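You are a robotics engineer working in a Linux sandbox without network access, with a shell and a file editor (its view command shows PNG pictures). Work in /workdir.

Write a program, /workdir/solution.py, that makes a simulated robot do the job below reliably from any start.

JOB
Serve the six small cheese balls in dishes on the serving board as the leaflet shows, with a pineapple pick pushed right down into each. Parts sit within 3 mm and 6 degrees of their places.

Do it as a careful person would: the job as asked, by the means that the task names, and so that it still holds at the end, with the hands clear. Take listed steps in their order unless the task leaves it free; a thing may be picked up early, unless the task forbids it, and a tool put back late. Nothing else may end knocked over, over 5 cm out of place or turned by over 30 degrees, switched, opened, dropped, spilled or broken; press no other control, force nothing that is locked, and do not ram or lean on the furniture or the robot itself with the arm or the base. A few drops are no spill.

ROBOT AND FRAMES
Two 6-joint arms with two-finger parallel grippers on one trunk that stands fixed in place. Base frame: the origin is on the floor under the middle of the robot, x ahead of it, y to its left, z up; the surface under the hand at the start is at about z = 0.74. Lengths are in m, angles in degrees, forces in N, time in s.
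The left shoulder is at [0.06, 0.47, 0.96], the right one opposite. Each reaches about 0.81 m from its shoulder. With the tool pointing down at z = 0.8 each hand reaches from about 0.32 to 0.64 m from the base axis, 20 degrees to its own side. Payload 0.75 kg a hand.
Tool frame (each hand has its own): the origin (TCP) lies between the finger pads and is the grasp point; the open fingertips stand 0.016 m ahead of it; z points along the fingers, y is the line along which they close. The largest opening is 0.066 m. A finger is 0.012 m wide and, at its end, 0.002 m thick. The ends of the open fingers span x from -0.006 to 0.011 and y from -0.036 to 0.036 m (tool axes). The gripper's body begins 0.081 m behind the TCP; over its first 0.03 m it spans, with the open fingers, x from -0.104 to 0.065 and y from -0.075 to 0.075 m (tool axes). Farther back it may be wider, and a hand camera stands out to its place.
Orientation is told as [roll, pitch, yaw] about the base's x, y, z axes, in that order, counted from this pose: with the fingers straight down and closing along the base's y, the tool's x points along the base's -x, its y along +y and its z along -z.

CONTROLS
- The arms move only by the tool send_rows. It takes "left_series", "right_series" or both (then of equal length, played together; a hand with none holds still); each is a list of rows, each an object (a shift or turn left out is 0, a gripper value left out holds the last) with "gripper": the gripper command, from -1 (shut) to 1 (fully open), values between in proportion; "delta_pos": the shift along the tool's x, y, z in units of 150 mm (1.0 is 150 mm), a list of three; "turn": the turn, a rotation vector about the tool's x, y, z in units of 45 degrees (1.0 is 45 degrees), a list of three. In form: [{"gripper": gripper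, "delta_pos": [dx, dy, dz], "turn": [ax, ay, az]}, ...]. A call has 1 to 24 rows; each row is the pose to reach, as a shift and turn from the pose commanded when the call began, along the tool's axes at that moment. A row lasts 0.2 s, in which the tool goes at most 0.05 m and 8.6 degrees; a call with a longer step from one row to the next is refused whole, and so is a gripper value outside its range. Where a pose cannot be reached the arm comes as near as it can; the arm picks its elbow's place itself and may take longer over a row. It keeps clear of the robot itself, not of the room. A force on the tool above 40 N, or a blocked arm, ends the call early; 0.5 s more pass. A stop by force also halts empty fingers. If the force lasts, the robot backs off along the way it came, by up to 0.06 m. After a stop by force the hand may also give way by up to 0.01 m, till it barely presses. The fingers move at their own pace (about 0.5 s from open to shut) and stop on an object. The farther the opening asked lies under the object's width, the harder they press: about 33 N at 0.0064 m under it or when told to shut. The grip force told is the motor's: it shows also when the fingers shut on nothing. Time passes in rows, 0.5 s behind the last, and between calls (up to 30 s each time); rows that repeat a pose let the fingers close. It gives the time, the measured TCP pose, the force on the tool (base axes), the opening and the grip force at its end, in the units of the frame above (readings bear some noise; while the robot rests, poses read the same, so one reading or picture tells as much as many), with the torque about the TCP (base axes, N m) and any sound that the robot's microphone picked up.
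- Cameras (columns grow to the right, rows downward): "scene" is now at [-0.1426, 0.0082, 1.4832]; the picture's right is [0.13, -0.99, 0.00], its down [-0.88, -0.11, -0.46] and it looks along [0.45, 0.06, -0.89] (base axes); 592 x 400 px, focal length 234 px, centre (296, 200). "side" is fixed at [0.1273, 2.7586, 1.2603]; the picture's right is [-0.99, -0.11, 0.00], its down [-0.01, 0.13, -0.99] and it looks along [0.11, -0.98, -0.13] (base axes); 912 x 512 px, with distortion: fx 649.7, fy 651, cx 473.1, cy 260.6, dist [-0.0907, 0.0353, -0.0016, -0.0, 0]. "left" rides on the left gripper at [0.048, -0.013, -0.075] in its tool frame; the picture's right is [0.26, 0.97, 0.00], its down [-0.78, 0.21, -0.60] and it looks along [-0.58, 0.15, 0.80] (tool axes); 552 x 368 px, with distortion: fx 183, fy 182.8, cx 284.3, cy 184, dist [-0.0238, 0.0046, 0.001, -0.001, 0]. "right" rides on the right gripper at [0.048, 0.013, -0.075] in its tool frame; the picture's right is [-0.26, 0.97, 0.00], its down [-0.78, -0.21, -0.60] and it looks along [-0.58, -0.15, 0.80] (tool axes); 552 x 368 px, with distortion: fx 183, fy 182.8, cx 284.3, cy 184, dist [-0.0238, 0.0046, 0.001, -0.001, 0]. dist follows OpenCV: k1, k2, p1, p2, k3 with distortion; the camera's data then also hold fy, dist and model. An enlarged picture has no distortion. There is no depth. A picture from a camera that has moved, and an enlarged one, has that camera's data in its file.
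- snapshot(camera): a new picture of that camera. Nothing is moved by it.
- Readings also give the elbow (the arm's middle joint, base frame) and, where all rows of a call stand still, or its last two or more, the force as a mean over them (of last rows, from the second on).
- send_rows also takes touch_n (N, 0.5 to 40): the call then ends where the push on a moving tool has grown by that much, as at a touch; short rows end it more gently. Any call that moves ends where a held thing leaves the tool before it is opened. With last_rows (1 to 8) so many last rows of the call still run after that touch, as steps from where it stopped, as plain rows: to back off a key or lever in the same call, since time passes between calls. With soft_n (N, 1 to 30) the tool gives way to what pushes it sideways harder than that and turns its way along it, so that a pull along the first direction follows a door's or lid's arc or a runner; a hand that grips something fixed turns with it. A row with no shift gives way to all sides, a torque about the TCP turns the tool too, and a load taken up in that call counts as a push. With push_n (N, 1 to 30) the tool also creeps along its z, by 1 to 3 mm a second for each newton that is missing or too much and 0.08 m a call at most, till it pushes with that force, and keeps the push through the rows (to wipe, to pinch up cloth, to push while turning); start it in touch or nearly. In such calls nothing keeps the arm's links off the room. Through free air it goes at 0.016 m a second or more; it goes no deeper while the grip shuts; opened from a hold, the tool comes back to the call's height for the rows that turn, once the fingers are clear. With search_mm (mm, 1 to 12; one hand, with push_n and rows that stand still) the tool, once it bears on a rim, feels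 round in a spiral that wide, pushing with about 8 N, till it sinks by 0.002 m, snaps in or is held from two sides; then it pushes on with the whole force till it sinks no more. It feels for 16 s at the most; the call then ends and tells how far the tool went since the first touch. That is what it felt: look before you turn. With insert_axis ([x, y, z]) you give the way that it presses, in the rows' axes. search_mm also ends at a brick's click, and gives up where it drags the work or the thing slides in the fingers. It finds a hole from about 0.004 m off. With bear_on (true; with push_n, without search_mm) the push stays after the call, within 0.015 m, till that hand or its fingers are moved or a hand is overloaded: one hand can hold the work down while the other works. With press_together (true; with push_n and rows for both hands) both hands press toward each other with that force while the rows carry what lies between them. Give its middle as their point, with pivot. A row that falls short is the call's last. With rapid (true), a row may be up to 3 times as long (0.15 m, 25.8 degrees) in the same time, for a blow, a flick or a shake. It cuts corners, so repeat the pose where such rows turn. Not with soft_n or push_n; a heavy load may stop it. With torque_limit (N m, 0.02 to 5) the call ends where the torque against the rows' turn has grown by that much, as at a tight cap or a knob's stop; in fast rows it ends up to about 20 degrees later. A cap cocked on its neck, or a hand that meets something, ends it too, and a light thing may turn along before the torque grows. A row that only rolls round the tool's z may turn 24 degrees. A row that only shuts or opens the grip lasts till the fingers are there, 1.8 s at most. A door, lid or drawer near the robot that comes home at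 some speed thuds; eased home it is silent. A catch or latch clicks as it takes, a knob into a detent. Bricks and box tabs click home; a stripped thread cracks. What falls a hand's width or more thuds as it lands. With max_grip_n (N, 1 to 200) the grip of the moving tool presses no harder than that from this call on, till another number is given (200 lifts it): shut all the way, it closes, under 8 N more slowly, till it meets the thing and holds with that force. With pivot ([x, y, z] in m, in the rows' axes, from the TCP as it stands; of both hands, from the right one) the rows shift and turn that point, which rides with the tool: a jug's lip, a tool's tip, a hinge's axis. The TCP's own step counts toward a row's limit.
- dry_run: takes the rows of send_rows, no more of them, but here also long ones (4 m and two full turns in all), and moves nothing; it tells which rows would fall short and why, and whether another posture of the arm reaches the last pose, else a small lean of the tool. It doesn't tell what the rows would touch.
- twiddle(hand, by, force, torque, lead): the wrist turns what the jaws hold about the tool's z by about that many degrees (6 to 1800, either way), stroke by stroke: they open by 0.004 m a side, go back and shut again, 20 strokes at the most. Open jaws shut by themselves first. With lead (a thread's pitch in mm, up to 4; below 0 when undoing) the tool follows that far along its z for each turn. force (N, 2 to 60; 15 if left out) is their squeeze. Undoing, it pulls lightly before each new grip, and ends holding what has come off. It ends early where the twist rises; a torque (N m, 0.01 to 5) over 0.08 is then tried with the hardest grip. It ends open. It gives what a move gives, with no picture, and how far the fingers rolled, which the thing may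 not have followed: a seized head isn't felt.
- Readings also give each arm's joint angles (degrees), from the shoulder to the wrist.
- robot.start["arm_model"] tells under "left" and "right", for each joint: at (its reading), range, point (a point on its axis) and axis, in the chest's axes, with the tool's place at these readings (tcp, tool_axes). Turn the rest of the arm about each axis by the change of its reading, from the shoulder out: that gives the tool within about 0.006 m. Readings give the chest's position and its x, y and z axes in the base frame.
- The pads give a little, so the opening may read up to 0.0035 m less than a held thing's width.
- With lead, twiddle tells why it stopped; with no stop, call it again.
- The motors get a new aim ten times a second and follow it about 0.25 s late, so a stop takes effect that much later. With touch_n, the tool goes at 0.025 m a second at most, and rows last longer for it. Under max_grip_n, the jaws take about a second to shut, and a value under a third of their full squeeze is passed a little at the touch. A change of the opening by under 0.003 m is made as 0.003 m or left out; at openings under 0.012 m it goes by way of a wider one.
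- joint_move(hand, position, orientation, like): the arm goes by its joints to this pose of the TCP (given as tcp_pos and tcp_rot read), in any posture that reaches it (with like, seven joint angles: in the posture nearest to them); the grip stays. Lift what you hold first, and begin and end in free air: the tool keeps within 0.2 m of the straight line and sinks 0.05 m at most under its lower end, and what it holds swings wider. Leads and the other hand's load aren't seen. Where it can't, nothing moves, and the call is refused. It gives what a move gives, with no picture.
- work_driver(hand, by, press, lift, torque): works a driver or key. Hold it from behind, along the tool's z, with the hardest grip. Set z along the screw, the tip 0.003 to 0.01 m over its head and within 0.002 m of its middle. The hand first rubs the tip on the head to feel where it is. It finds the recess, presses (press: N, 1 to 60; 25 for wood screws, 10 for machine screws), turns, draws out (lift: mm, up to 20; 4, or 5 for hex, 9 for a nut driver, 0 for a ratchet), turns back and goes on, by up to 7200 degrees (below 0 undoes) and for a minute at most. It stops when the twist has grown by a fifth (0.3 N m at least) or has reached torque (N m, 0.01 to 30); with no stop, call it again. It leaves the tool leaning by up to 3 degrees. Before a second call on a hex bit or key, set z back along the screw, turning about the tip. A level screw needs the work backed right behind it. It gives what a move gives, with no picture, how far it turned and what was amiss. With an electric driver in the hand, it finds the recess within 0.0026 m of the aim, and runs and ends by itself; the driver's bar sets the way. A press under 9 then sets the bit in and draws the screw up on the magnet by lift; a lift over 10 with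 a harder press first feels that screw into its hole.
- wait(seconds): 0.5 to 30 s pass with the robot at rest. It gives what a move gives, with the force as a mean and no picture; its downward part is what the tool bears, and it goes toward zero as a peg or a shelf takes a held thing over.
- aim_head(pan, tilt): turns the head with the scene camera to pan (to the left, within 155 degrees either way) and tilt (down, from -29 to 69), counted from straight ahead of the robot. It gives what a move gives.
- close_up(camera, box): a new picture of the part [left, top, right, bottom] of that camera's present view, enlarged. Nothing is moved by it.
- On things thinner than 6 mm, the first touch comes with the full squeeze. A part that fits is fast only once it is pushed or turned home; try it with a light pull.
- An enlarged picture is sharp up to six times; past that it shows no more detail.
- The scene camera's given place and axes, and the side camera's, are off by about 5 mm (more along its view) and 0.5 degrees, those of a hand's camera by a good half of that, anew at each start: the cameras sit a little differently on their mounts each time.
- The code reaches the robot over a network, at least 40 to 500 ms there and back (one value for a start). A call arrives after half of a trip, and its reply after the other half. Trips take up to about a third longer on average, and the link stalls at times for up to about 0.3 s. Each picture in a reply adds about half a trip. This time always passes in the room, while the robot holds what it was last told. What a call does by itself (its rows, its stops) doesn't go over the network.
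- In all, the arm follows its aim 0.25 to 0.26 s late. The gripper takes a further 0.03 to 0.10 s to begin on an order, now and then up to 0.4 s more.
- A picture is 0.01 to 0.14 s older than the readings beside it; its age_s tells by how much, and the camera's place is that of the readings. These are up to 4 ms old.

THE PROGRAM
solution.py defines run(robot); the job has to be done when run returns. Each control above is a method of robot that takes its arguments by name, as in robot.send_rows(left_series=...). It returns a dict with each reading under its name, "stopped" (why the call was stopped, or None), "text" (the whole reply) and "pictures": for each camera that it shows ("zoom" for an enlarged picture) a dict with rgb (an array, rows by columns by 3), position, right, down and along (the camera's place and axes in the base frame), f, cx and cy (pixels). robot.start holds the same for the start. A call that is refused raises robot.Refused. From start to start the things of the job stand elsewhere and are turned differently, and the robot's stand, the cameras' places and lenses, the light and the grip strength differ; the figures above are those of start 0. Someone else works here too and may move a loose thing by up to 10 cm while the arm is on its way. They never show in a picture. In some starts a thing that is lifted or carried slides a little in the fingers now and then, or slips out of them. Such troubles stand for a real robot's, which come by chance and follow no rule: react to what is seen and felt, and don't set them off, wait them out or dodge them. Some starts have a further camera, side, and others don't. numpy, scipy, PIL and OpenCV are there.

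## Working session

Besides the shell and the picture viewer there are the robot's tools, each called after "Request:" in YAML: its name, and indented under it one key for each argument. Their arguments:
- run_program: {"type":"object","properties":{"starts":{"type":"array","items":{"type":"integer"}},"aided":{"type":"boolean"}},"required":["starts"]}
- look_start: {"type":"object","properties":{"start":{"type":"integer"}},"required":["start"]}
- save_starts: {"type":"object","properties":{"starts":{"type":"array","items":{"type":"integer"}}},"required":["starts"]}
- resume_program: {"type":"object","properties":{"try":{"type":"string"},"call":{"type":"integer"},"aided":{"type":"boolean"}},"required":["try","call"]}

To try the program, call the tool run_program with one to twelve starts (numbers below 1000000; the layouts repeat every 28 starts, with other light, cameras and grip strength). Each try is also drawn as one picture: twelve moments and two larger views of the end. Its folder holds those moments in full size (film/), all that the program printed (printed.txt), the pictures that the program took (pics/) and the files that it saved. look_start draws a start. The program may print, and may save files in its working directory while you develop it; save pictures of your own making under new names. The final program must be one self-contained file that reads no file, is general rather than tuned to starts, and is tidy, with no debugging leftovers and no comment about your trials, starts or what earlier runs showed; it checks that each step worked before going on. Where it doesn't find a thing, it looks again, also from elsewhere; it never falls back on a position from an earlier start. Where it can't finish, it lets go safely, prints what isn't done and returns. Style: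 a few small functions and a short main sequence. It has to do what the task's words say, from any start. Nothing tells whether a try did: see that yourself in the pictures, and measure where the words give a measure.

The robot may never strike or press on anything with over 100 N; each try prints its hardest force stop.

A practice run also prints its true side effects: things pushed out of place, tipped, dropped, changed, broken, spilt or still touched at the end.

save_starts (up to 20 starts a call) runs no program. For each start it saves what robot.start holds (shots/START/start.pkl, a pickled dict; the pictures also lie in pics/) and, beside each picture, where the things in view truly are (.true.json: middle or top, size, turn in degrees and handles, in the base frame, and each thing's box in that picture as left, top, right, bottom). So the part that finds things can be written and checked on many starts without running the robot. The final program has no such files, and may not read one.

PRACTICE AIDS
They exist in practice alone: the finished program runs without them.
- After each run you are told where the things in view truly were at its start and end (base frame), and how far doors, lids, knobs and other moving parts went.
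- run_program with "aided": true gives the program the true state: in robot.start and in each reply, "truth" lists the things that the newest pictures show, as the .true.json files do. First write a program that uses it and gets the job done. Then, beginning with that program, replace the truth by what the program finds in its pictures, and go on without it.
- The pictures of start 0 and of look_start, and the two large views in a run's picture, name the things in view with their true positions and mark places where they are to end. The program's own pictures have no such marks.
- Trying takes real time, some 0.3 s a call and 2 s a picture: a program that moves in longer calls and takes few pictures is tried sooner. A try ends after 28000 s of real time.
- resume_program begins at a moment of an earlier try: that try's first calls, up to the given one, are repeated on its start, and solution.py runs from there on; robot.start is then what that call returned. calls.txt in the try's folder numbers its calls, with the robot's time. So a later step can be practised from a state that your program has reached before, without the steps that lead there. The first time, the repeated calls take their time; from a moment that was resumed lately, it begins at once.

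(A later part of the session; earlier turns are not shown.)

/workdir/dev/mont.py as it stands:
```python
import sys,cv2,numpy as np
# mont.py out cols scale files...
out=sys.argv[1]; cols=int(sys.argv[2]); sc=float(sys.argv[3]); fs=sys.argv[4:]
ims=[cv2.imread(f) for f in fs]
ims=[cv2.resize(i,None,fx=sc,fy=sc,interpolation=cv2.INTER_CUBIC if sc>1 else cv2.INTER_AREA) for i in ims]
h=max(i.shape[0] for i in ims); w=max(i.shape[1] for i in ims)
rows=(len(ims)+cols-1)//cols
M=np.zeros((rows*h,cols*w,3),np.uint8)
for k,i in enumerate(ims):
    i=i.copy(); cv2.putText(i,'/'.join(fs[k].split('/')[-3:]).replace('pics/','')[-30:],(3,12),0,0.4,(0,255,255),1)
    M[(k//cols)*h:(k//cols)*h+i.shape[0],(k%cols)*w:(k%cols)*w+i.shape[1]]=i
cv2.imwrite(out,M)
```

Request:
run_program:
  starts: [196,198,201,202,205,209,211,214,215,218,219,221]

```text
start 196: the program ran to its end; ended at 1583 s after 883 calls; force stops 0; side effects: none; picture: runs/023_start196/film.png
truly, at the start (base frame, m): serving board middle [0.341, 0.031, 0.749], turned -96.0 degrees; tasting dish middle [0.263, 0.339, 0.749], turned -157.0 degrees; pecan cheese ball middle [0.304, -0.242, 0.762], turned -88.0 degrees; tasting dish middle [0.313, 0.243, 0.749], turned -76.0 degrees; chive cheese ball middle [0.376, -0.239, 0.762], turned -88.0 degrees; tasting dish middle [0.444, 0.366, 0.749], turned 106.0 degrees; paprika cheese ball middle [0.306, -0.31, 0.762], turned -88.0 degrees; tasting dish middle [0.408, 0.241, 0.749], turned -96.0 degrees; paprika cheese ball middle [0.309, -0.378, 0.762], turned -88.0 degrees; tasting dish middle [0.659, 0.32, 0.749], turned 166.0 degrees; pecan cheese ball middle [0.381, -0.375, 0.762], turned -88.0 degrees; tasting dish middle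 [0.547, 0.132, 0.749], turned -150.0 degrees; chive cheese ball middle [0.378, -0.307, 0.762], turned -88.0 degrees; pineapple pick middle [0.496, -0.225, 0.775], turned -100.0 degrees; pineapple pick middle [0.488, -0.27, 0.775], turned -100.0 degrees; pineapple pick middle [0.48, -0.314, 0.775], turned -100.0 degrees
truly, at the end (base frame, m): serving board middle [0.341, 0.032, 0.749], turned -95.0 degrees; tasting dish middle [0.373, -0.018, 0.76], turned -123.0 degrees; pecan cheese ball middle [0.382, 0.057, 0.775], turned -120.0 degrees; tasting dish middle [0.381, 0.057, 0.76], turned -143.0 degrees; chive cheese ball middle [0.306, 0.065, 0.775], turned -11.0 degrees; tasting dish middle [0.297, -0.011, 0.76], turned -1.0 degrees; paprika cheese ball middle [0.388, 0.136, 0.775], turned -108.0 degrees; tasting dish middle [0.306, 0.067, 0.76], turned 168.0 degrees; paprika cheese ball middle [0.299, -0.012, 0.775], turned -92.0 degrees; tasting dish middle [0.389, 0.136, 0.76], turned 120.0 degrees; pecan cheese ball middle [0.314, 0.143, 0.775], turned -76.0 degrees; tasting dish middle [0.314, 0.142, 0.76], turned -136.0 degrees; chive cheese ball middle [0.373, -0.02, 0.775], turned -76.0 degrees; pineapple pick middle [0.382, 0.057, 0.805], turned -5.0 degrees; pineapple pick middle [0.373, -0.02, 0.805], turned -5.0 degrees; pineapple pick middle [0.314, 0.143, 0.805], turned -5.0 degrees
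Trouble: stopped in row 6 (right hand): the held thing left the tool; the commanded pose is now the measured one
Trouble: stopped in row 7 (right hand): the held thing left the tool; the commanded pose is now the measured one
All six are served.

start 198: the program ran to its end; ended at 1476 s after 787 calls; force stops 0; side effects: none; picture: runs/023_start198/film.png
truly, at the start (base frame, m): serving board middle [0.45, 0.071, 0.749], turned 0.0 degrees; tasting dish middle [0.285, 0.372, 0.749], turned -61.0 degrees; pecan cheese ball middle [0.327, -0.2, 0.762], turned -91.0 degrees; tasting dish middle [0.287, 0.215, 0.749], turned 163.0 degrees; chive cheese ball middle [0.399, -0.202, 0.762], turned -91.0 degrees; tasting dish middle [0.406, 0.443, 0.749], turned 170.0 degrees; paprika cheese ball middle [0.326, -0.268, 0.762], turned -91.0 degrees; tasting dish middle [0.404, 0.294, 0.749], turned -5.0 degrees; paprika cheese ball middle [0.324, -0.336, 0.762], turned -91.0 degrees; tasting dish middle [0.507, 0.427, 0.749], turned -107.0 degrees; pecan cheese ball middle [0.396, -0.338, 0.762], turned -91.0 degrees; tasting dish middle [0.591, 0.21, 0.749], turned -29.0 degrees; chive cheese ball middle [0.398, -0.27, 0.762], turned -91.0 degrees; pineapple pick middle [0.558, -0.113, 0.775], turned -101.0 degrees; pineapple pick middle [0.549, -0.157, 0.775], turned -101.0 degrees; pineapple pick middle [0.54, -0.202, 0.775], turned -101.0 degrees
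truly, at the end (base frame, m): serving board middle [0.45, 0.071, 0.749], turned 0.0 degrees; tasting dish middle [0.498, 0.107, 0.76], turned -24.0 degrees; pecan cheese ball middle [0.42, 0.108, 0.775], turned -31.0 degrees; tasting dish middle [0.42, 0.108, 0.76], turned -179.0 degrees; chive cheese ball middle [0.497, 0.107, 0.775], turned -32.0 degrees; tasting dish middle [0.419, 0.032, 0.76], turned 172.0 degrees; paprika cheese ball middle [0.497, 0.032, 0.775], turned -131.0 degrees; tasting dish middle [0.342, 0.033, 0.76], turned -63.0 degrees; paprika cheese ball middle [0.341, 0.109, 0.775], turned -108.0 degrees; tasting dish middle [0.498, 0.033, 0.76], turned -126.0 degrees; pecan cheese ball middle [0.341, 0.032, 0.775], turned -1.0 degrees; tasting dish middle [0.343, 0.108, 0.76], turned -28.0 degrees; chive cheese ball middle [0.42, 0.031, 0.775], turned -121.0 degrees; pineapple pick middle [0.341, 0.032, 0.805], turned -90.0 degrees; pineapple pick middle [0.42, 0.031, 0.805], turned 0.0 degrees; pineapple pick middle [0.341, 0.109, 0.805], turned 0.0 degrees
Trouble: the fingers missed the dish
All six are served.

start 201: the program ran to its end; ended at 1332 s after 707 calls; force stops 0; side effects: none; picture: runs/023_start201/film.png
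truly, at the start (base frame, m): serving board middle [0.424, 0.062, 0.749], turned -170.0 degrees; tasting dish middle [0.273, 0.394, 0.749], turned -89.0 degrees; pecan cheese ball middle [0.299, -0.176, 0.762], turned -65.0 degrees; tasting dish middle [0.326, 0.296, 0.749], turned -91.0 degrees; chive cheese ball middle [0.364, -0.146, 0.762], turned -65.0 degrees; tasting dish middle [0.495, 0.484, 0.749], turned 50.0 degrees; paprika cheese ball middle [0.327, -0.237, 0.762], turned -65.0 degrees; tasting dish middle [0.4, 0.248, 0.749], turned -95.0 degrees; paprika cheese ball middle [0.356, -0.299, 0.762], turned -65.0 degrees; tasting dish middle [0.542, 0.368, 0.749], turned -97.0 degrees; pecan cheese ball middle [0.421, -0.269, 0.762], turned -65.0 degrees; tasting dish middle [0.541, 0.283, 0.749], turned -84.0 degrees; chive cheese ball middle [0.393, -0.207, 0.762], turned -65.0 degrees; pineapple pick middle [0.525, -0.134, 0.775], turned -83.0 degrees; pineapple pick middle [0.53, -0.179, 0.775], turned -83.0 degrees; pineapple pick middle [0.535, -0.223, 0.775], turned -83.0 degrees
truly, at the end (base frame, m): serving board middle [0.424, 0.062, 0.749], turned -170.0 degrees; tasting dish middle [0.46, 0.031, 0.76], turned -50.0 degrees; pecan cheese ball middle [0.524, 0.119, 0.775], turned 4.0 degrees; tasting dish middle [0.446, 0.105, 0.76], turned -134.0 degrees; chive cheese ball middle [0.447, 0.106, 0.775], turned -17.0 degrees; tasting dish middle [0.383, 0.018, 0.76], turned -40.0 degrees; paprika cheese ball middle [0.536, 0.043, 0.775], turned -115.0 degrees; tasting dish middle [0.525, 0.119, 0.76], turned -148.0 degrees; paprika cheese ball middle [0.372, 0.092, 0.775], turned 14.0 degrees; tasting dish middle [0.371, 0.092, 0.76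], turned -137.0 degrees; pecan cheese ball middle [0.459, 0.031, 0.775], turned 4.0 degrees; tasting dish middle [0.536, 0.044, 0.76], turned -75.0 degrees; chive cheese ball middle [0.384, 0.017, 0.775], turned -88.0 degrees; pineapple pick middle [0.384, 0.017, 0.805], turned 9.0 degrees; pineapple pick middle [0.372, 0.092, 0.805], turned 10.0 degrees; pineapple pick middle [0.459, 0.031, 0.805], turned -81.0 degrees
All six are served.

start 202: the program ran to its end; ended at 1368 s after 716 calls; force stops 0; side effects: none; picture: runs/023_start202/film.png
truly, at the start (base frame, m): serving board middle [0.419, 0.028, 0.749], turned 152.0 degrees; tasting dish middle [0.297, 0.417, 0.749], turned -88.0 degrees; pecan cheese ball middle [0.335, -0.169, 0.762], turned -87.0 degrees; tasting dish middle [0.305, 0.322, 0.749], turned 162.0 degrees; chive cheese ball middle [0.406, -0.165, 0.762], turned -87.0 degrees; tasting dish middle [0.45, 0.406, 0.749], turned 33.0 degrees; paprika cheese ball middle [0.339, -0.237, 0.762], turned -87.0 degrees; tasting dish middle [0.386, 0.235, 0.749], turned 84.0 degrees; paprika cheese ball middle [0.343, -0.304, 0.762], turned -87.0 degrees; tasting dish middle [0.579, 0.362, 0.749], turned 45.0 degrees; pecan cheese ball middle [0.414, -0.3, 0.762], turned -87.0 degrees; tasting dish middle [0.496, 0.255, 0.749], turned 40.0 degrees; chive cheese ball middle [0.41, -0.232, 0.762], turned -87.0 degrees; pineapple pick middle [0.513, -0.195, 0.775], turned -72.0 degrees; pineapple pick middle [0.527, -0.237, 0.775], turned -72.0 degrees; pineapple pick middle [0.541, -0.28, 0.775], turned -72.0 degrees
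truly, at the end (base frame, m): serving board middle [0.419, 0.028, 0.749], turned 152.0 degrees; tasting dish middle [0.359, 0.017, 0.76], turned -66.0 degrees; pecan cheese ball middle [0.428, -0.021, 0.775], turned -33.0 degrees; tasting dish middle [0.464, 0.047, 0.76], turned -152.0 degrees; chive cheese ball middle [0.463, 0.045, 0.775], turned -33.0 degrees; tasting dish middle [0.393, 0.084, 0.76], turned 38.0 degrees; paprika cheese ball middle [0.394, 0.083, 0.775], turned -10.0 degrees; tasting dish middle [0.428, -0.02, 0.76], turned 108.0 degrees; paprika cheese ball middle [0.498, -0.057, 0.775], turned -26.0 degrees; tasting dish middle [0.498, -0.057, 0.76], turned -26.0 degrees; pecan cheese ball middle [0.534, 0.012, 0.775], turned -26.0 degrees; tasting dish middle [0.533, 0.012, 0.76], turned 53.0 degrees; chive cheese ball middle [0.359, 0.015, 0.775], turned -24.0 degrees; pineapple pick middle [0.463, 0.045, 0.805], turned -28.0 degrees; pineapple pick middle [0.359, 0.015, 0.805], turned -27.0 degrees; pineapple pick middle [0.428, -0.021, 0.805], turned -27.0 degrees
All six are served.

start 205: the program ran to its end; ended at 1607 s after 772 calls; force stops 0; side effects: none; picture: runs/023_start205/film.png
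truly, at the start (base frame, m): serving board middle [0.376, 0.029, 0.749], turned -101.0 degrees; tasting dish middle [0.266, 0.461, 0.749], turned 127.0 degrees; pecan cheese ball middle [0.272, -0.249, 0.762], turned -65.0 degrees; tasting dish middle [0.307, 0.308, 0.749], turned 60.0 degrees; chive cheese ball middle [0.338, -0.219, 0.762], turned -65.0 degrees; tasting dish middle [0.369, 0.4, 0.749], turned 28.0 degrees; paprika cheese ball middle [0.301, -0.311, 0.762], turned -65.0 degrees; tasting dish middle [0.415, 0.257, 0.749], turned -9.0 degrees; paprika cheese ball middle [0.329, -0.373, 0.762], turned -65.0 degrees; tasting dish middle [0.499, 0.384, 0.749], turned -38.0 degrees; pecan cheese ball middle [0.395, -0.342, 0.762], turned -65.0 degrees; tasting dish middle [0.722, 0.293, 0.749], turned 145.0 degrees; chive cheese ball middle [0.366, -0.281, 0.762], turned -65.0 degrees; pineapple pick middle [0.604, -0.161, 0.775], turned -93.0 degrees; pineapple pick middle [0.602, -0.206, 0.775], turned -93.0 degrees; pineapple pick middle [0.6, -0.251, 0.775], turned -93.0 degrees
truly, at the end (base frame, m): serving board middle [0.376, 0.029, 0.749], turned -101.0 degrees; tasting dish middle [0.419, 0.052, 0.76], turned -13.0 degrees; pecan cheese ball middle [0.419, 0.051, 0.775], turned -96.0 degrees; tasting dish middle [0.403, -0.024, 0.76], turned 110.0 degrees; chive cheese ball middle [0.404, -0.025, 0.775], turned -17.0 degrees; tasting dish middle [0.434, 0.129, 0.76], turned -52.0 degrees; paprika cheese ball middle [0.433, 0.128, 0.775], turned -75.0 degrees; tasting dish middle [0.345, 0.066, 0.76], turned -49.0 degrees; paprika cheese ball middle [0.331, -0.009, 0.775], turned -86.0 degrees; tasting dish middle [0.36, 0.143, 0.76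], turned -77.0 degrees; pecan cheese ball middle [0.359, 0.142, 0.775], turned 14.0 degrees; tasting dish middle [0.33, -0.009, 0.76], turned 113.0 degrees; chive cheese ball middle [0.345, 0.066, 0.775], turned -84.0 degrees; pineapple pick middle [0.345, 0.066, 0.805], turned -10.0 degrees; pineapple pick middle [0.331, -0.009, 0.805], turned -12.0 degrees; pineapple pick middle [0.404, -0.025, 0.805], turned -11.0 degrees
Trouble: stopped in row 12 (left hand): the held thing left the tool; the commanded pose is now the measured one
All six are served.

start 209: the program ran to its end; ended at 1466 s after 816 calls; force stops 0; side effects: none; picture: runs/023_start209/film.png
truly, at the start (base frame, m): serving board middle [0.528, 0.038, 0.749], turned -26.0 degrees; tasting dish middle [0.501, 0.329, 0.749], turned 118.0 degrees; pecan cheese ball middle [0.453, -0.197, 0.762], turned -118.0 degrees; tasting dish middle [0.401, 0.274, 0.749], turned -90.0 degrees; chive cheese ball middle [0.517, -0.23, 0.762], turned -118.0 degrees; tasting dish middle [0.553, 0.425, 0.749], turned -89.0 degrees; paprika cheese ball middle [0.421, -0.257, 0.762], turned -118.0 degrees; tasting dish middle [0.584, 0.237, 0.749], turned -177.0 degrees; paprika cheese ball middle [0.389, -0.317, 0.762], turned -118.0 degrees; tasting dish middle [0.608, 0.323, 0.749], turned -92.0 degrees; pecan cheese ball middle [0.453, -0.35, 0.762], turned -118.0 degrees; tasting dish middle [0.719, 0.323, 0.749], turned 9.0 degrees; chive cheese ball middle [0.485, -0.29, 0.762], turned -118.0 degrees; pineapple pick middle [0.635, -0.188, 0.775], turned -89.0 degrees; pineapple pick middle [0.636, -0.233, 0.775], turned -89.0 degrees; pineapple pick middle [0.636, -0.278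, 0.775], turned -89.0 degrees
truly, at the end (base frame, m): serving board middle [0.528, 0.038, 0.749], turned -26.0 degrees; tasting dish middle [0.414, 0.051, 0.76], turned 59.0 degrees; pecan cheese ball middle [0.518, 0.085, 0.775], turned -75.0 degrees; tasting dish middle [0.484, 0.018, 0.76], turned -149.0 degrees; chive cheese ball middle [0.588, 0.052, 0.775], turned -106.0 degrees; tasting dish middle [0.448, 0.119, 0.76], turned -116.0 degrees; paprika cheese ball middle [0.447, 0.12, 0.775], turned -144.0 degrees; tasting dish middle [0.518, 0.085, 0.76], turned 167.0 degrees; paprika cheese ball middle [0.553, -0.016, 0.775], turned -54.0 degrees; tasting dish middle [0.589, 0.052, 0.76], turned -85.0 degrees; pecan cheese ball middle [0.413, 0.051, 0.775], turned -119.0 degrees; tasting dish middle [0.553, -0.017, 0.76], turned -31.0 degrees; chive cheese ball middle [0.484, 0.017, 0.775], turned -54.0 degrees; pineapple pick middle [0.413, 0.051, 0.805], turned -26.0 degrees; pineapple pick middle [0.484, 0.017, 0.805], turned -26.0 degrees; pineapple pick middle [0.553, -0.016, 0.805], turned -26.0 degrees
All six are served.

start 211: the program ran to its end; ended at 1549 s after 877 calls; force stops 0; side effects: none; picture: runs/023_start211/film.png
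truly, at the start (base frame, m): serving board middle [0.412, 0.035, 0.749], turned -9.0 degrees; tasting dish middle [0.352, 0.4, 0.749], turned -87.0 degrees; pecan cheese ball middle [0.283, -0.243, 0.762], turned -86.0 degrees; tasting dish middle [0.299, 0.287, 0.749], turned -12.0 degrees; chive cheese ball middle [0.355, -0.237, 0.762], turned -86.0 degrees; tasting dish middle [0.469, 0.391, 0.749], turned -52.0 degrees; paprika cheese ball middle [0.288, -0.31, 0.762], turned -86.0 degrees; tasting dish middle [0.433, 0.259, 0.749], turned 149.0 degrees; paprika cheese ball middle [0.293, -0.378, 0.762], turned -86.0 degrees; tasting dish middle [0.592, 0.337, 0.749], turned 133.0 degrees; pecan cheese ball middle [0.365, -0.373, 0.762], turned -86.0 degrees; tasting dish middle [0.644, 0.212, 0.749], turned 87.0 degrees; chive cheese ball middle [0.36, -0.305, 0.762], turned -86.0 degrees; pineapple pick middle [0.518, -0.14, 0.775], turned -90.0 degrees; pineapple pick middle [0.518, -0.185, 0.775], turned -90.0 degrees; pineapple pick middle [0.518, -0.23, 0.775], turned -90.0 degrees
truly, at the end (base frame, m): serving board middle [0.413, 0.037, 0.749], turned -9.0 degrees; tasting dish middle [0.377, 0.004, 0.76], turned 174.0 degrees; pecan cheese ball middle [0.391, 0.079, 0.775], turned -115.0 degrees; tasting dish middle [0.453, -0.007, 0.76], turned 29.0 degrees; chive cheese ball middle [0.465, 0.066, 0.775], turned -125.0 degrees; tasting dish middle [0.465, 0.066, 0.76], turned -131.0 degrees; paprika cheese ball middle [0.313, 0.091, 0.775], turned -94.0 degrees; tasting dish middle [0.3, 0.016, 0.76], turned 60.0 degrees; paprika cheese ball middle [0.455, -0.007, 0.775], turned -125.0 degrees; tasting dish middle [0.313, 0.091, 0.76],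 turned 53.0 degrees; pecan cheese ball middle [0.301, 0.015, 0.775], turned -82.0 degrees; tasting dish middle [0.39, 0.078, 0.76], turned 36.0 degrees; chive cheese ball middle [0.378, 0.003, 0.775], turned -114.0 degrees; pineapple pick middle [0.378, 0.003, 0.805], turned -8.0 degrees; pineapple pick middle [0.465, 0.066, 0.805], turned -9.0 degrees; pineapple pick middle [0.391, 0.079, 0.805], turned -8.0 degrees
All six are served.

start 214: the program ran to its end; ended at 1180 s after 544 calls; force stops 0; side effects: none; picture: runs/023_start214/film.png
truly, at the start (base frame, m): serving board middle [0.419, 0.061, 0.749], turned 32.0 degrees; tasting dish middle [0.249, 0.355, 0.749], turned 7.0 degrees; pecan cheese ball middle [0.27, -0.192, 0.762], turned -71.0 degrees; tasting dish middle [0.346, 0.277, 0.749], turned -78.0 degrees; chive cheese ball middle [0.338, -0.168, 0.762], turned -71.0 degrees; tasting dish middle [0.374, 0.421, 0.749], turned 165.0 degrees; paprika cheese ball middle [0.292, -0.256, 0.762], turned -71.0 degrees; tasting dish middle [0.436, 0.301, 0.749], turned -24.0 degrees; paprika cheese ball middle [0.314, -0.32, 0.762], turned -71.0 degrees; tasting dish middle [0.589, 0.389, 0.749], turned 45.0 degrees; pecan cheese ball middle [0.382, -0.297, 0.762], turned -71.0 degrees; tasting dish middle [0.62, 0.275, 0.749], turned -24.0 degrees; chive cheese ball middle [0.36, -0.233, 0.762], turned -71.0 degrees; pineapple pick middle [0.559, -0.134, 0.775], turned -111.0 degrees; pineapple pick middle [0.543, -0.176, 0.775], turned -111.0 degrees; pineapple pick middle [0.527, -0.218, 0.775], turned -111.0 degrees
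truly, at the end (base frame, m): serving board middle [0.419, 0.062, 0.749], turned 32.0 degrees; tasting dish middle [0.414, 0.014, 0.76], turned -46.0 degrees; pecan cheese ball middle [0.27, -0.192, 0.762], turned -71.0 degrees; tasting dish middle [0.479, 0.055, 0.76], turned -45.0 degrees; chive cheese ball middle [0.338, -0.168, 0.762], turned -71.0 degrees; tasting dish middle [0.373, 0.079, 0.76], turned 178.0 degrees; paprika cheese ball middle [0.292, -0.256, 0.762], turned -71.0 degrees; tasting dish middle [0.471, 0.181, 0.759], turned -35.0 degrees; paprika cheese ball middle [0.314, -0.32, 0.762], turned -71.0 degrees; tasting dish middle [0.438, 0.12, 0.76], turned 16.0 degrees; pecan cheese ball middle [0.382, -0.297, 0.762], turned -71.0 degrees; tasting dish middle [0.308, 0.038, 0.76], turned -100.0 degrees; chive cheese ball middle [0.36, -0.233, 0.762], turned -71.0 degrees; pineapple pick middle [0.559, -0.134, 0.775], turned -111.0 degrees; pineapple pick middle [0.543, -0.176, 0.775], turned -111.0 degrees; pineapple pick middle [0.527, -0.218, 0.775], turned -111.0 degrees
Trouble: stopped in row 13 (left hand): the held thing left the tool; the commanded pose is now the measured one
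Trouble: stopped in row 13 (left hand): the held thing left the tool; the commanded pose is now the measured one
Trouble: the dish is not where it was seen
Trouble: no dish is found
Trouble: the dish is not where it was seen
Trouble: no dish is found
Trouble: the dish is not where it was seen
Trouble: no dish is found
Trouble: the dish is not where it was seen
Trouble: no dish is found
Trouble: the dish is not where it was seen
Not done: dish on 1 seats, and what follows.

start 215: the program ran to its end; ended at 1697 s after 884 calls; force stops 0; side effects: none; picture: runs/023_start215/film.png
truly, at the start (base frame, m): serving board middle [0.356, 0.037, 0.749], turned 6.0 degrees; tasting dish middle [0.264, 0.316, 0.749], turned 173.0 degrees; pecan cheese ball middle [0.324, -0.269, 0.762], turned -100.0 degrees; tasting dish middle [0.224, 0.186, 0.749], turned 110.0 degrees; chive cheese ball middle [0.395, -0.282, 0.762], turned -100.0 degrees; tasting dish middle [0.351, 0.349, 0.749], turned -52.0 degrees; paprika cheese ball middle [0.312, -0.336, 0.762], turned -100.0 degrees; tasting dish middle [0.412, 0.192, 0.749], turned 169.0 degrees; paprika cheese ball middle [0.3, -0.403, 0.762], turned -100.0 degrees; tasting dish middle [0.492, 0.399, 0.749], turned -76.0 degrees; pecan cheese ball middle [0.371, -0.416, 0.762], turned -100.0 degrees; tasting dish middle [0.499, 0.219, 0.749], turned -1.0 degrees; chive cheese ball middle [0.383, -0.349, 0.762], turned -100.0 degrees; pineapple pick middle [0.491, -0.177, 0.775], turned -80.0 degrees; pineapple pick middle [0.498, -0.221, 0.775], turned -80.0 degrees; pineapple pick middle [0.506, -0.266, 0.775], turned -80.0 degrees
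truly, at the end (base frame, m): serving board middle [0.357, 0.037, 0.749], turned 7.0 degrees; tasting dish middle [0.332, -0.006, 0.76], turned -161.0 degrees; pecan cheese ball middle [0.252, -0.014, 0.775], turned -46.0 degrees; tasting dish middle [0.408, 0.004, 0.76], turned -157.0 degrees; chive cheese ball middle [0.399, 0.08, 0.775], turned -24.0 degrees; tasting dish middle [0.4, 0.08, 0.76], turned -25.0 degrees; paprika cheese ball middle [0.246, 0.06, 0.775], turned -39.0 degrees; tasting dish middle [0.253, -0.015, 0.76], turned 45.0 degrees; paprika cheese ball middle [0.407, 0.003, 0.775], turned -134.0 degrees; tasting dish middle [0.322, 0.07, 0.76], turned -110.0 degrees; pecan cheese ball middle [0.322, 0.069, 0.775], turned 16.0 degrees; tasting dish middle [0.244, 0.061, 0.76], turned -50.0 degrees; chive cheese ball middle [0.331, -0.005, 0.775], turned -13.0 degrees; pineapple pick middle [0.399, 0.08, 0.805], turned 7.0 degrees; pineapple pick middle [0.246, 0.06, 0.805], turned -83.0 degrees; pineapple pick middle [0.252, -0.014, 0.805], turned 96.0 degrees
All six are served.

start 218: the program ran to its end; ended at 1903 s after 977 calls; force stops 0; side effects: none; picture: runs/023_start218/film.png
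truly, at the start (base frame, m): serving board middle [0.393, 0.074, 0.749], turned -169.0 degrees; tasting dish middle [0.245, 0.447, 0.749], turned 62.0 degrees; pecan cheese ball middle [0.251, -0.173, 0.762], turned -71.0 degrees; tasting dish middle [0.267, 0.253, 0.749], turned -105.0 degrees; chive cheese ball middle [0.319, -0.15, 0.762], turned -71.0 degrees; tasting dish middle [0.311, 0.354, 0.749], turned -118.0 degrees; paprika cheese ball middle [0.273, -0.237, 0.762], turned -71.0 degrees; tasting dish middle [0.348, 0.233, 0.749], turned -98.0 degrees; paprika cheese ball middle [0.295, -0.302, 0.762], turned -71.0 degrees; tasting dish middle [0.432, 0.505, 0.749], turned 43.0 degrees; pecan cheese ball middle [0.363, -0.279, 0.762], turned -71.0 degrees; tasting dish middle [0.413, 0.356, 0.749], turned 113.0 degrees; chive cheese ball middle [0.341, -0.214, 0.762], turned -71.0 degrees; pineapple pick middle [0.458, -0.165, 0.775], turned -83.0 degrees; pineapple pick middle [0.464, -0.21, 0.775], turned -83.0 degrees; pineapple pick middle [0.469, -0.254, 0.775], turned -83.0 degrees
truly, at the end (base frame, m): serving board middle [0.394, 0.073, 0.749], turned -169.0 degrees; tasting dish middle [0.493, 0.131, 0.76], turned -9.0 degrees; pecan cheese ball middle [0.431, 0.041, 0.775], turned 69.0 degrees; tasting dish middle [0.353, 0.025, 0.76], turned -94.0 degrees; chive cheese ball middle [0.416, 0.117, 0.775], turned -84.0 degrees; tasting dish middle [0.432, 0.041, 0.76], turned -62.0 degrees; paprika cheese ball middle [0.341, 0.101, 0.775], turned -101.0 degrees; tasting dish middle [0.341, 0.1, 0.76], turned -89.0 degrees; paprika cheese ball middle [0.509, 0.056, 0.775], turned -120.0 degrees; tasting dish middle [0.508, 0.055, 0.76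], turned -54.0 degrees; pecan cheese ball middle [0.494, 0.132, 0.775], turned 11.0 degrees; tasting dish middle [0.416, 0.117, 0.76], turned 134.0 degrees; chive cheese ball middle [0.354, 0.027, 0.775], turned -4.0 degrees; pineapple pick middle [0.509, 0.056, 0.805], turned 11.0 degrees; pineapple pick middle [0.494, 0.132, 0.805], turned 11.0 degrees; pineapple pick middle [0.416, 0.117, 0.805], turned 10.0 degrees
Trouble: the board is no longer where it was
Trouble: a part does not show on its seat
All six are served.

start 219: the program ran to its end; ended at 1462 s after 778 calls; force stops 0; side effects: none; picture: runs/023_start219/film.png
truly, at the start (base frame, m): serving board middle [0.396, 0.028, 0.749], turned 175.0 degrees; tasting dish middle [0.318, 0.458, 0.749], turned 131.0 degrees; pecan cheese ball middle [0.26, -0.234, 0.762], turned -67.0 degrees; tasting dish middle [0.294, 0.185, 0.749], turned -26.0 degrees; chive cheese ball middle [0.326, -0.205, 0.762], turned -67.0 degrees; tasting dish middle [0.368, 0.313, 0.749], turned -104.0 degrees; paprika cheese ball middle [0.287, -0.296, 0.762], turned -67.0 degrees; tasting dish middle [0.449, 0.195, 0.749], turned 36.0 degrees; paprika cheese ball middle [0.314, -0.358, 0.762], turned -67.0 degrees; tasting dish middle [0.608, 0.398, 0.749], turned -65.0 degrees; pecan cheese ball middle [0.38, -0.33, 0.762], turned -67.0 degrees; tasting dish middle [0.556, 0.216, 0.749], turned -165.0 degrees; chive cheese ball middle [0.353, -0.267, 0.762], turned -67.0 degrees; pineapple pick middle [0.523, -0.216, 0.775], turned -99.0 degrees; pineapple pick middle [0.516, -0.26, 0.775], turned -99.0 degrees; pineapple pick middle [0.508, -0.305, 0.775], turned -99.0 degrees
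truly, at the end (base frame, m): serving board middle [0.396, 0.029, 0.749], turned 175.0 degrees; tasting dish middle [0.428, 0.064, 0.76], turned 26.0 degrees; pecan cheese ball middle [0.423, -0.012, 0.775], turned -102.0 degrees; tasting dish middle [0.506, 0.057, 0.76], turned 29.0 degrees; chive cheese ball middle [0.43, 0.063, 0.775], turned -12.0 degrees; tasting dish middle [0.421, -0.011, 0.76], turned -78.0 degrees; paprika cheese ball middle [0.352, 0.07, 0.775], turned -94.0 degrees; tasting dish middle [0.345, -0.005, 0.76], turned 41.0 degrees; paprika cheese ball middle [0.5, -0.02, 0.775], turned -103.0 degrees; tasting dish middle [0.352, 0.07, 0.76], turned -121.0 degrees; pecan cheese ball middle [0.505, 0.056, 0.775], turned -101.0 degrees; tasting dish middle [0.499, -0.018, 0.76], turned -170.0 degrees; chive cheese ball middle [0.345, -0.006, 0.775], turned -2.0 degrees; pineapple pick middle [0.423, -0.012, 0.805], turned -5.0 degrees; pineapple pick middle [0.5, -0.02, 0.805], turned -5.0 degrees; pineapple pick middle [0.43, 0.063, 0.805], turned -5.0 degrees
All six are served.

start 221: the program ran to its end; ended at 1221 s after 663 calls; force stops 0; side effects: none; picture: runs/023_start221/film.png
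truly, at the start (base frame, m): serving board middle [0.349, 0.011, 0.749], turned -97.0 degrees; tasting dish middle [0.277, 0.378, 0.749], turned -58.0 degrees; pecan cheese ball middle [0.325, -0.256, 0.762], turned -105.0 degrees; tasting dish middle [0.218, 0.235, 0.749], turned 141.0 degrees; chive cheese ball middle [0.395, -0.275, 0.762], turned -105.0 degrees; tasting dish middle [0.395, 0.399, 0.749], turned -48.0 degrees; paprika cheese ball middle [0.308, -0.322, 0.762], turned -105.0 degrees; tasting dish middle [0.316, 0.237, 0.749], turned 99.0 degrees; paprika cheese ball middle [0.29, -0.388, 0.762], turned -105.0 degrees; tasting dish middle [0.502, 0.333, 0.749], turned 23.0 degrees; pecan cheese ball middle [0.36, -0.406, 0.762], turned -105.0 degrees; tasting dish middle [0.49, 0.236, 0.749], turned -106.0 degrees; chive cheese ball middle [0.377, -0.341, 0.762], turned -105.0 degrees; pineapple pick middle [0.607, -0.158, 0.775], turned -113.0 degrees; pineapple pick middle [0.589, -0.2, 0.775], turned -113.0 degrees; pineapple pick middle [0.572, -0.241, 0.775], turned -113.0 degrees
truly, at the end (base frame, m): serving board middle [0.349, 0.011, 0.749], turned -97.0 degrees; tasting dish middle [0.305, -0.032, 0.76], turned -35.0 degrees; pecan cheese ball middle [0.324, 0.123, 0.775], turned -33.0 degrees; tasting dish middle [0.38, -0.04, 0.76], turned -36.0 degrees; chive cheese ball middle [0.314, 0.045, 0.775], turned -111.0 degrees; tasting dish middle [0.389, 0.038, 0.76], turned -144.0 degrees; paprika cheese ball middle [0.4, 0.114, 0.775], turned -131.0 degrees; tasting dish middle [0.399, 0.115, 0.76], turned 62.0 degrees; paprika cheese ball middle [0.305, -0.031, 0.775], turned -122.0 degrees; tasting dish middle [0.314, 0.046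, 0.76], turned -33.0 degrees; pecan cheese ball middle [0.391, 0.038, 0.775], turned -11.0 degrees; tasting dish middle [0.325, 0.122, 0.76], turned -122.0 degrees; chive cheese ball middle [0.381, -0.04, 0.775], turned -21.0 degrees; pineapple pick middle [0.314, 0.045, 0.805], turned -96.0 degrees; pineapple pick middle [0.381, -0.04, 0.805], turned -97.0 degrees; pineapple pick middle [0.305, -0.031, 0.805], turned -6.0 degrees
All six are served.
```

```bash
cd /workdir; ls runs/023_start214 runs/023_start214/film; ls runs/023_start214/pics | wc -l; cat runs/023_start214/printed.txt; grep -n -i -E 'stopp|left the tool' runs/023_start214/calls.txt | cut -c1-200 | head; sed -n 1,5p runs/023_start214/calls.txt | cut -c1-200
```

```text
runs/023_start214:
calls.txt
film
film.png
pics
printed.txt
solution.py

runs/023_start214/film:
00_0s.png
01_49s.png
02_93s.png
03_137s.png
04_204s.png
05_287s.png
06_398s.png
07_553s.png
08_766s.png
09_899s.png
10_1062s.png
11_1180s.png
300
Trouble: stopped in row 13 (left hand): the held thing left the tool; the commanded pose is now the measured one
Trouble: stopped in row 13 (left hand): the held thing left the tool; the commanded pose is now the measured one
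Trouble: the dish is not where it was seen
Trouble: no dish is found
Trouble: the dish is not where it was seen
Trouble: no dish is found
Trouble: the dish is not where it was seen
Trouble: no dish is found
Trouble: the dish is not where it was seen
Trouble: no dish is found
Trouble: the dish is not where it was seen
Not done: dish on 1 seats, and what follows.
1 2.4 s joint_move
2 3.5 s joint_move
3 4.7 s aim_head
4 4.8 s close_up
5 5.0 s close_up
```

View /workdir/runs/023_start214/film.png

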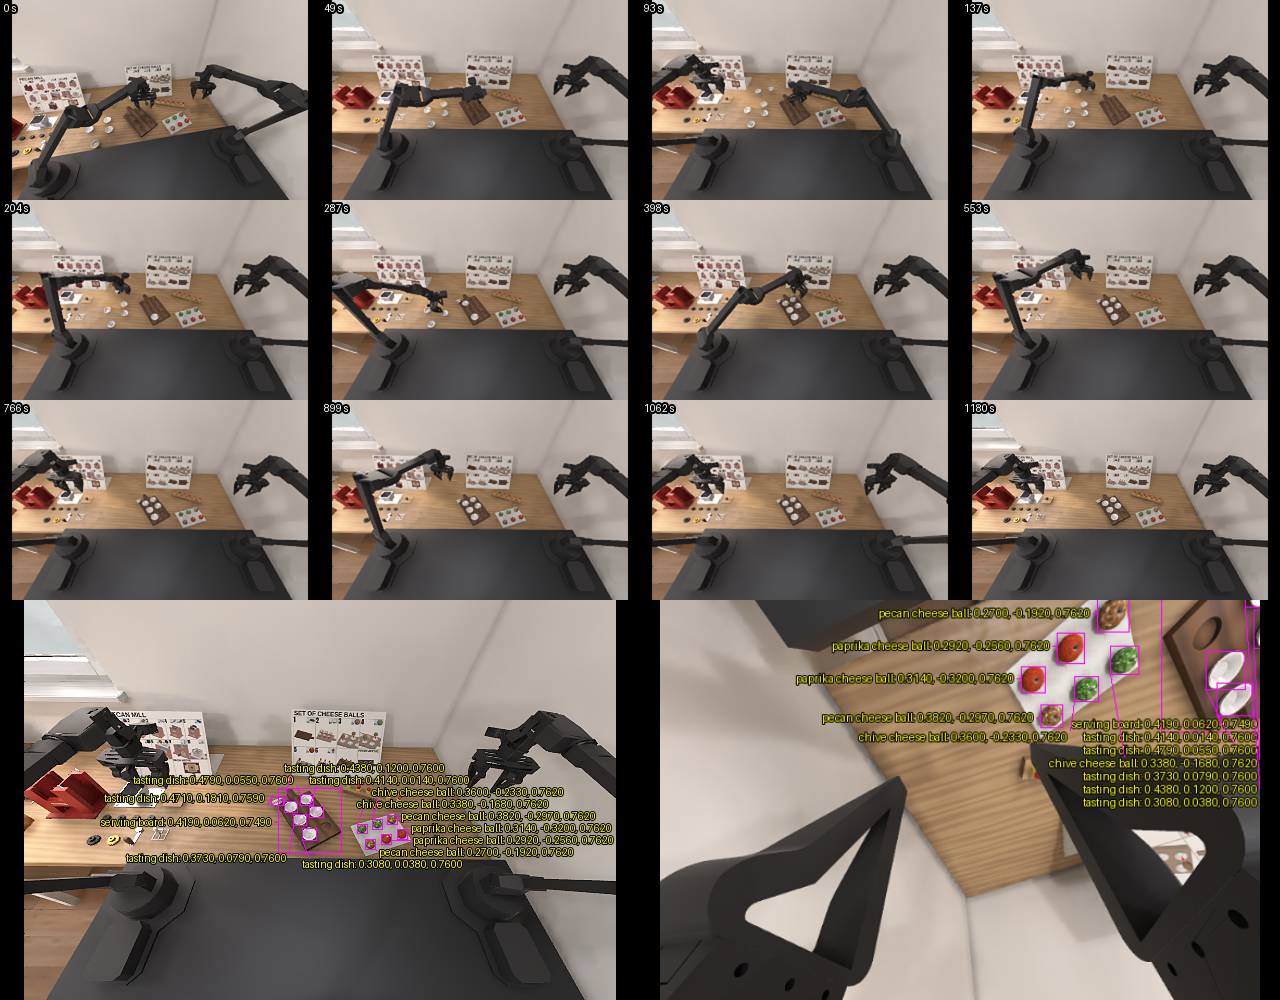

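```bash
cd /workdir; ls runs/023_start214/pics | grep png | tr '\n' ' '; echo; awk '{print $4}' runs/023_start214/calls.txt | sort | uniq -c; awk '$4!="send_rows"{printf "%s:%s ",$1,substr($4,1,3)}' runs/023_start214/calls.txt
```

```text
000_left.png 000_right.png 000_scene.png 000_side.png 004_zoom.png 005_zoom.png 009_zoom.png 010_zoom.png 013_zoom.png 017_zoom.png 021_zoom.png 023_zoom.png 027_zoom.png 037_zoom.png 038_zoom.png 041_zoom.png 045_zoom.png 047_zoom.png 053_zoom.png 057_zoom.png 065_zoom.png 066_zoom.png 067_zoom.png 068_zoom.png 069_zoom.png 075_zoom.png 093_zoom.png 094_zoom.png 095_zoom.png 096_zoom.png 101_zoom.png 110_zoom.png 112_zoom.png 117_zoom.png 118_zoom.png 123_zoom.png 134_zoom.png 137_zoom.png 143_zoom.png 144_zoom.png 148_zoom.png 164_zoom.png 165_zoom.png 166_zoom.png 167_zoom.png 172_zoom.png 182_zoom.png 183_zoom.png 189_zoom.png 190_zoom.png 195_zoom.png 205_zoom.png 207_zoom.png 213_zoom.png 214_zoom.png 219_zoom.png 229_zoom.png 231_zoom.png 240_zoom.png 241_zoom.png 247_zoom.png 248_zoom.png 249_zoom.png 250_zoom.png 252_zoom.png 257_zoom.png 262_zoom.png 269_zoom.png 276_zoom.png 279_zoom.png 286_zoom.png 287_zoom.png 289_zoom.png 290_zoom.png 292_zoom.png 296_zoom.png 302_zoom.png 308_zoom.png 315_zoom.png 321_zoom.png 327_zoom.png 328_zoom.png 330_zoom.png 331_zoom.png 333_zoom.png 337_zoom.png 342_zoom.png 349_zoom.png 355_zoom.png 358_zoom.png 366_zoom.png 367_zoom.png 368_zoom.png 369_zoom.png 371_zoom.png 375_zoom.png 381_zoom.png 387_zoom.png 394_zoom.png 400_zoom.png 406_zoom.png 407_zoom.png 408_zoom.png 409_zoom.png 411_zoom.png 416_zoom.png 421_zoom.png 427_zoom.png 434_zoom.png 438_zoom.png 445_zoom.png 446_zoom.png 447_zoom.png 448_zoom.png 450_zoom.png 455_zoom.png 460_zoom.png 466_zoom.png 473_zoom.png 479_zoom.png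 485_zoom.png 486_zoom.png 487_zoom.png 488_zoom.png 490_zoom.png 494_zoom.png 500_zoom.png 506_zoom.png 512_zoom.png 515_zoom.png 523_zoom.png 524_zoom.png 525_zoom.png 526_zoom.png 528_zoom.png 532_zoom.png 537_zoom.png 543_zoom.png 550_zoom.png 556_zoom.png 562_zoom.png 563_zoom.png 564_zoom.png 565_zoom.png 567_zoom.png 571_zoom.png 577_zoom.png 583_zoom.png 589_zoom.png 593_zoom.png 
      1 aim_head
    146 close_up
     56 joint_move
    341 send_rows
1:joi 2:joi 3:aim 4:clo 5:clo 8:clo 9:clo 11:clo 14:clo 17:clo 19:clo 22:clo 26:joi 29:clo 30:clo 32:clo 35:clo 37:clo 41:clo 44:clo 49:joi 50:clo 51:clo 52:clo 53:clo 54:clo 58:clo 72:joi 73:clo 74:clo 75:clo 76:clo 80:clo 88:clo 89:clo 94:clo 95:clo 99:clo 109:clo 111:clo 117:clo 118:clo 121:clo 134:joi 135:clo 136:clo 137:clo 138:clo 142:clo 151:clo 152:clo 158:clo 159:clo 163:clo 172:clo 174:clo 180:clo 181:clo 185:clo 194:clo 196:clo 205:clo 206:clo 210:joi 211:clo 212:clo 213:clo 214:clo 216:clo 218:joi 220:clo 222:joi 225:clo 228:joi 231:clo 234:joi 237:clo 240:clo 246:joi 247:clo 248:clo 249:clo 250:clo 252:clo 254:joi 256:clo 258:joi 261:clo 264:joi 267:clo 270:joi 273:clo 276:joi 279:clo 284:joi 285:clo 286:clo 287:clo 288:clo 290:clo 292:joi 294:clo 296:joi 299:clo 302:joi 305:clo 308:joi 311:clo 314:clo 320:joi 321:clo 322:clo 323:clo 324:clo 326:clo 328:joi 330:clo 332:joi 335:clo 338:joi 341:clo 344:joi 347:clo 350:joi 353:clo 358:joi 359:clo 360:clo 361:clo 362:clo 364:clo 366:joi 368:clo 370:joi 373:clo 376:joi 379:clo 382:joi 385:clo 389:clo 395:joi 396:clo 397:clo 398:clo 399:clo 401:clo 403:joi 405:clo 407:joi 410:clo 413:joi 416:clo 419:joi 422:clo 425:joi 428:clo 433:joi 434:clo 435:clo 436:clo 437:clo 439:clo 441:joi 443:clo 445:joi 448:clo 451:joi 454:clo 457:joi 460:clo 463:clo 469:joi 470:clo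 471:clo 472:clo 473:clo 475:clo 477:joi 479:clo 481:joi 484:clo 487:joi 490:clo 493:joi 496:clo 499:joi 502:clo 507:joi 508:clo 509:clo 510:clo 511:clo 513:clo 515:joi 517:clo 519:joi 522:clo 525:joi 528:clo 531:joi 534:clo 538:clo 544:joi 
```

```bash
cd /workdir; P=runs/023_start214/pics; python3 dev/mont.py pics/m.png 3 0.85 $P/247_zoom.png $P/248_zoom.png $P/249_zoom.png $P/252_zoom.png $P/257_zoom.png $P/262_zoom.png $P/276_zoom.png $P/279_zoom.png $P/321_zoom.png $P/358_zoom.png $P/438_zoom.png $P/593_zoom.png
```

```text
(no output)
```

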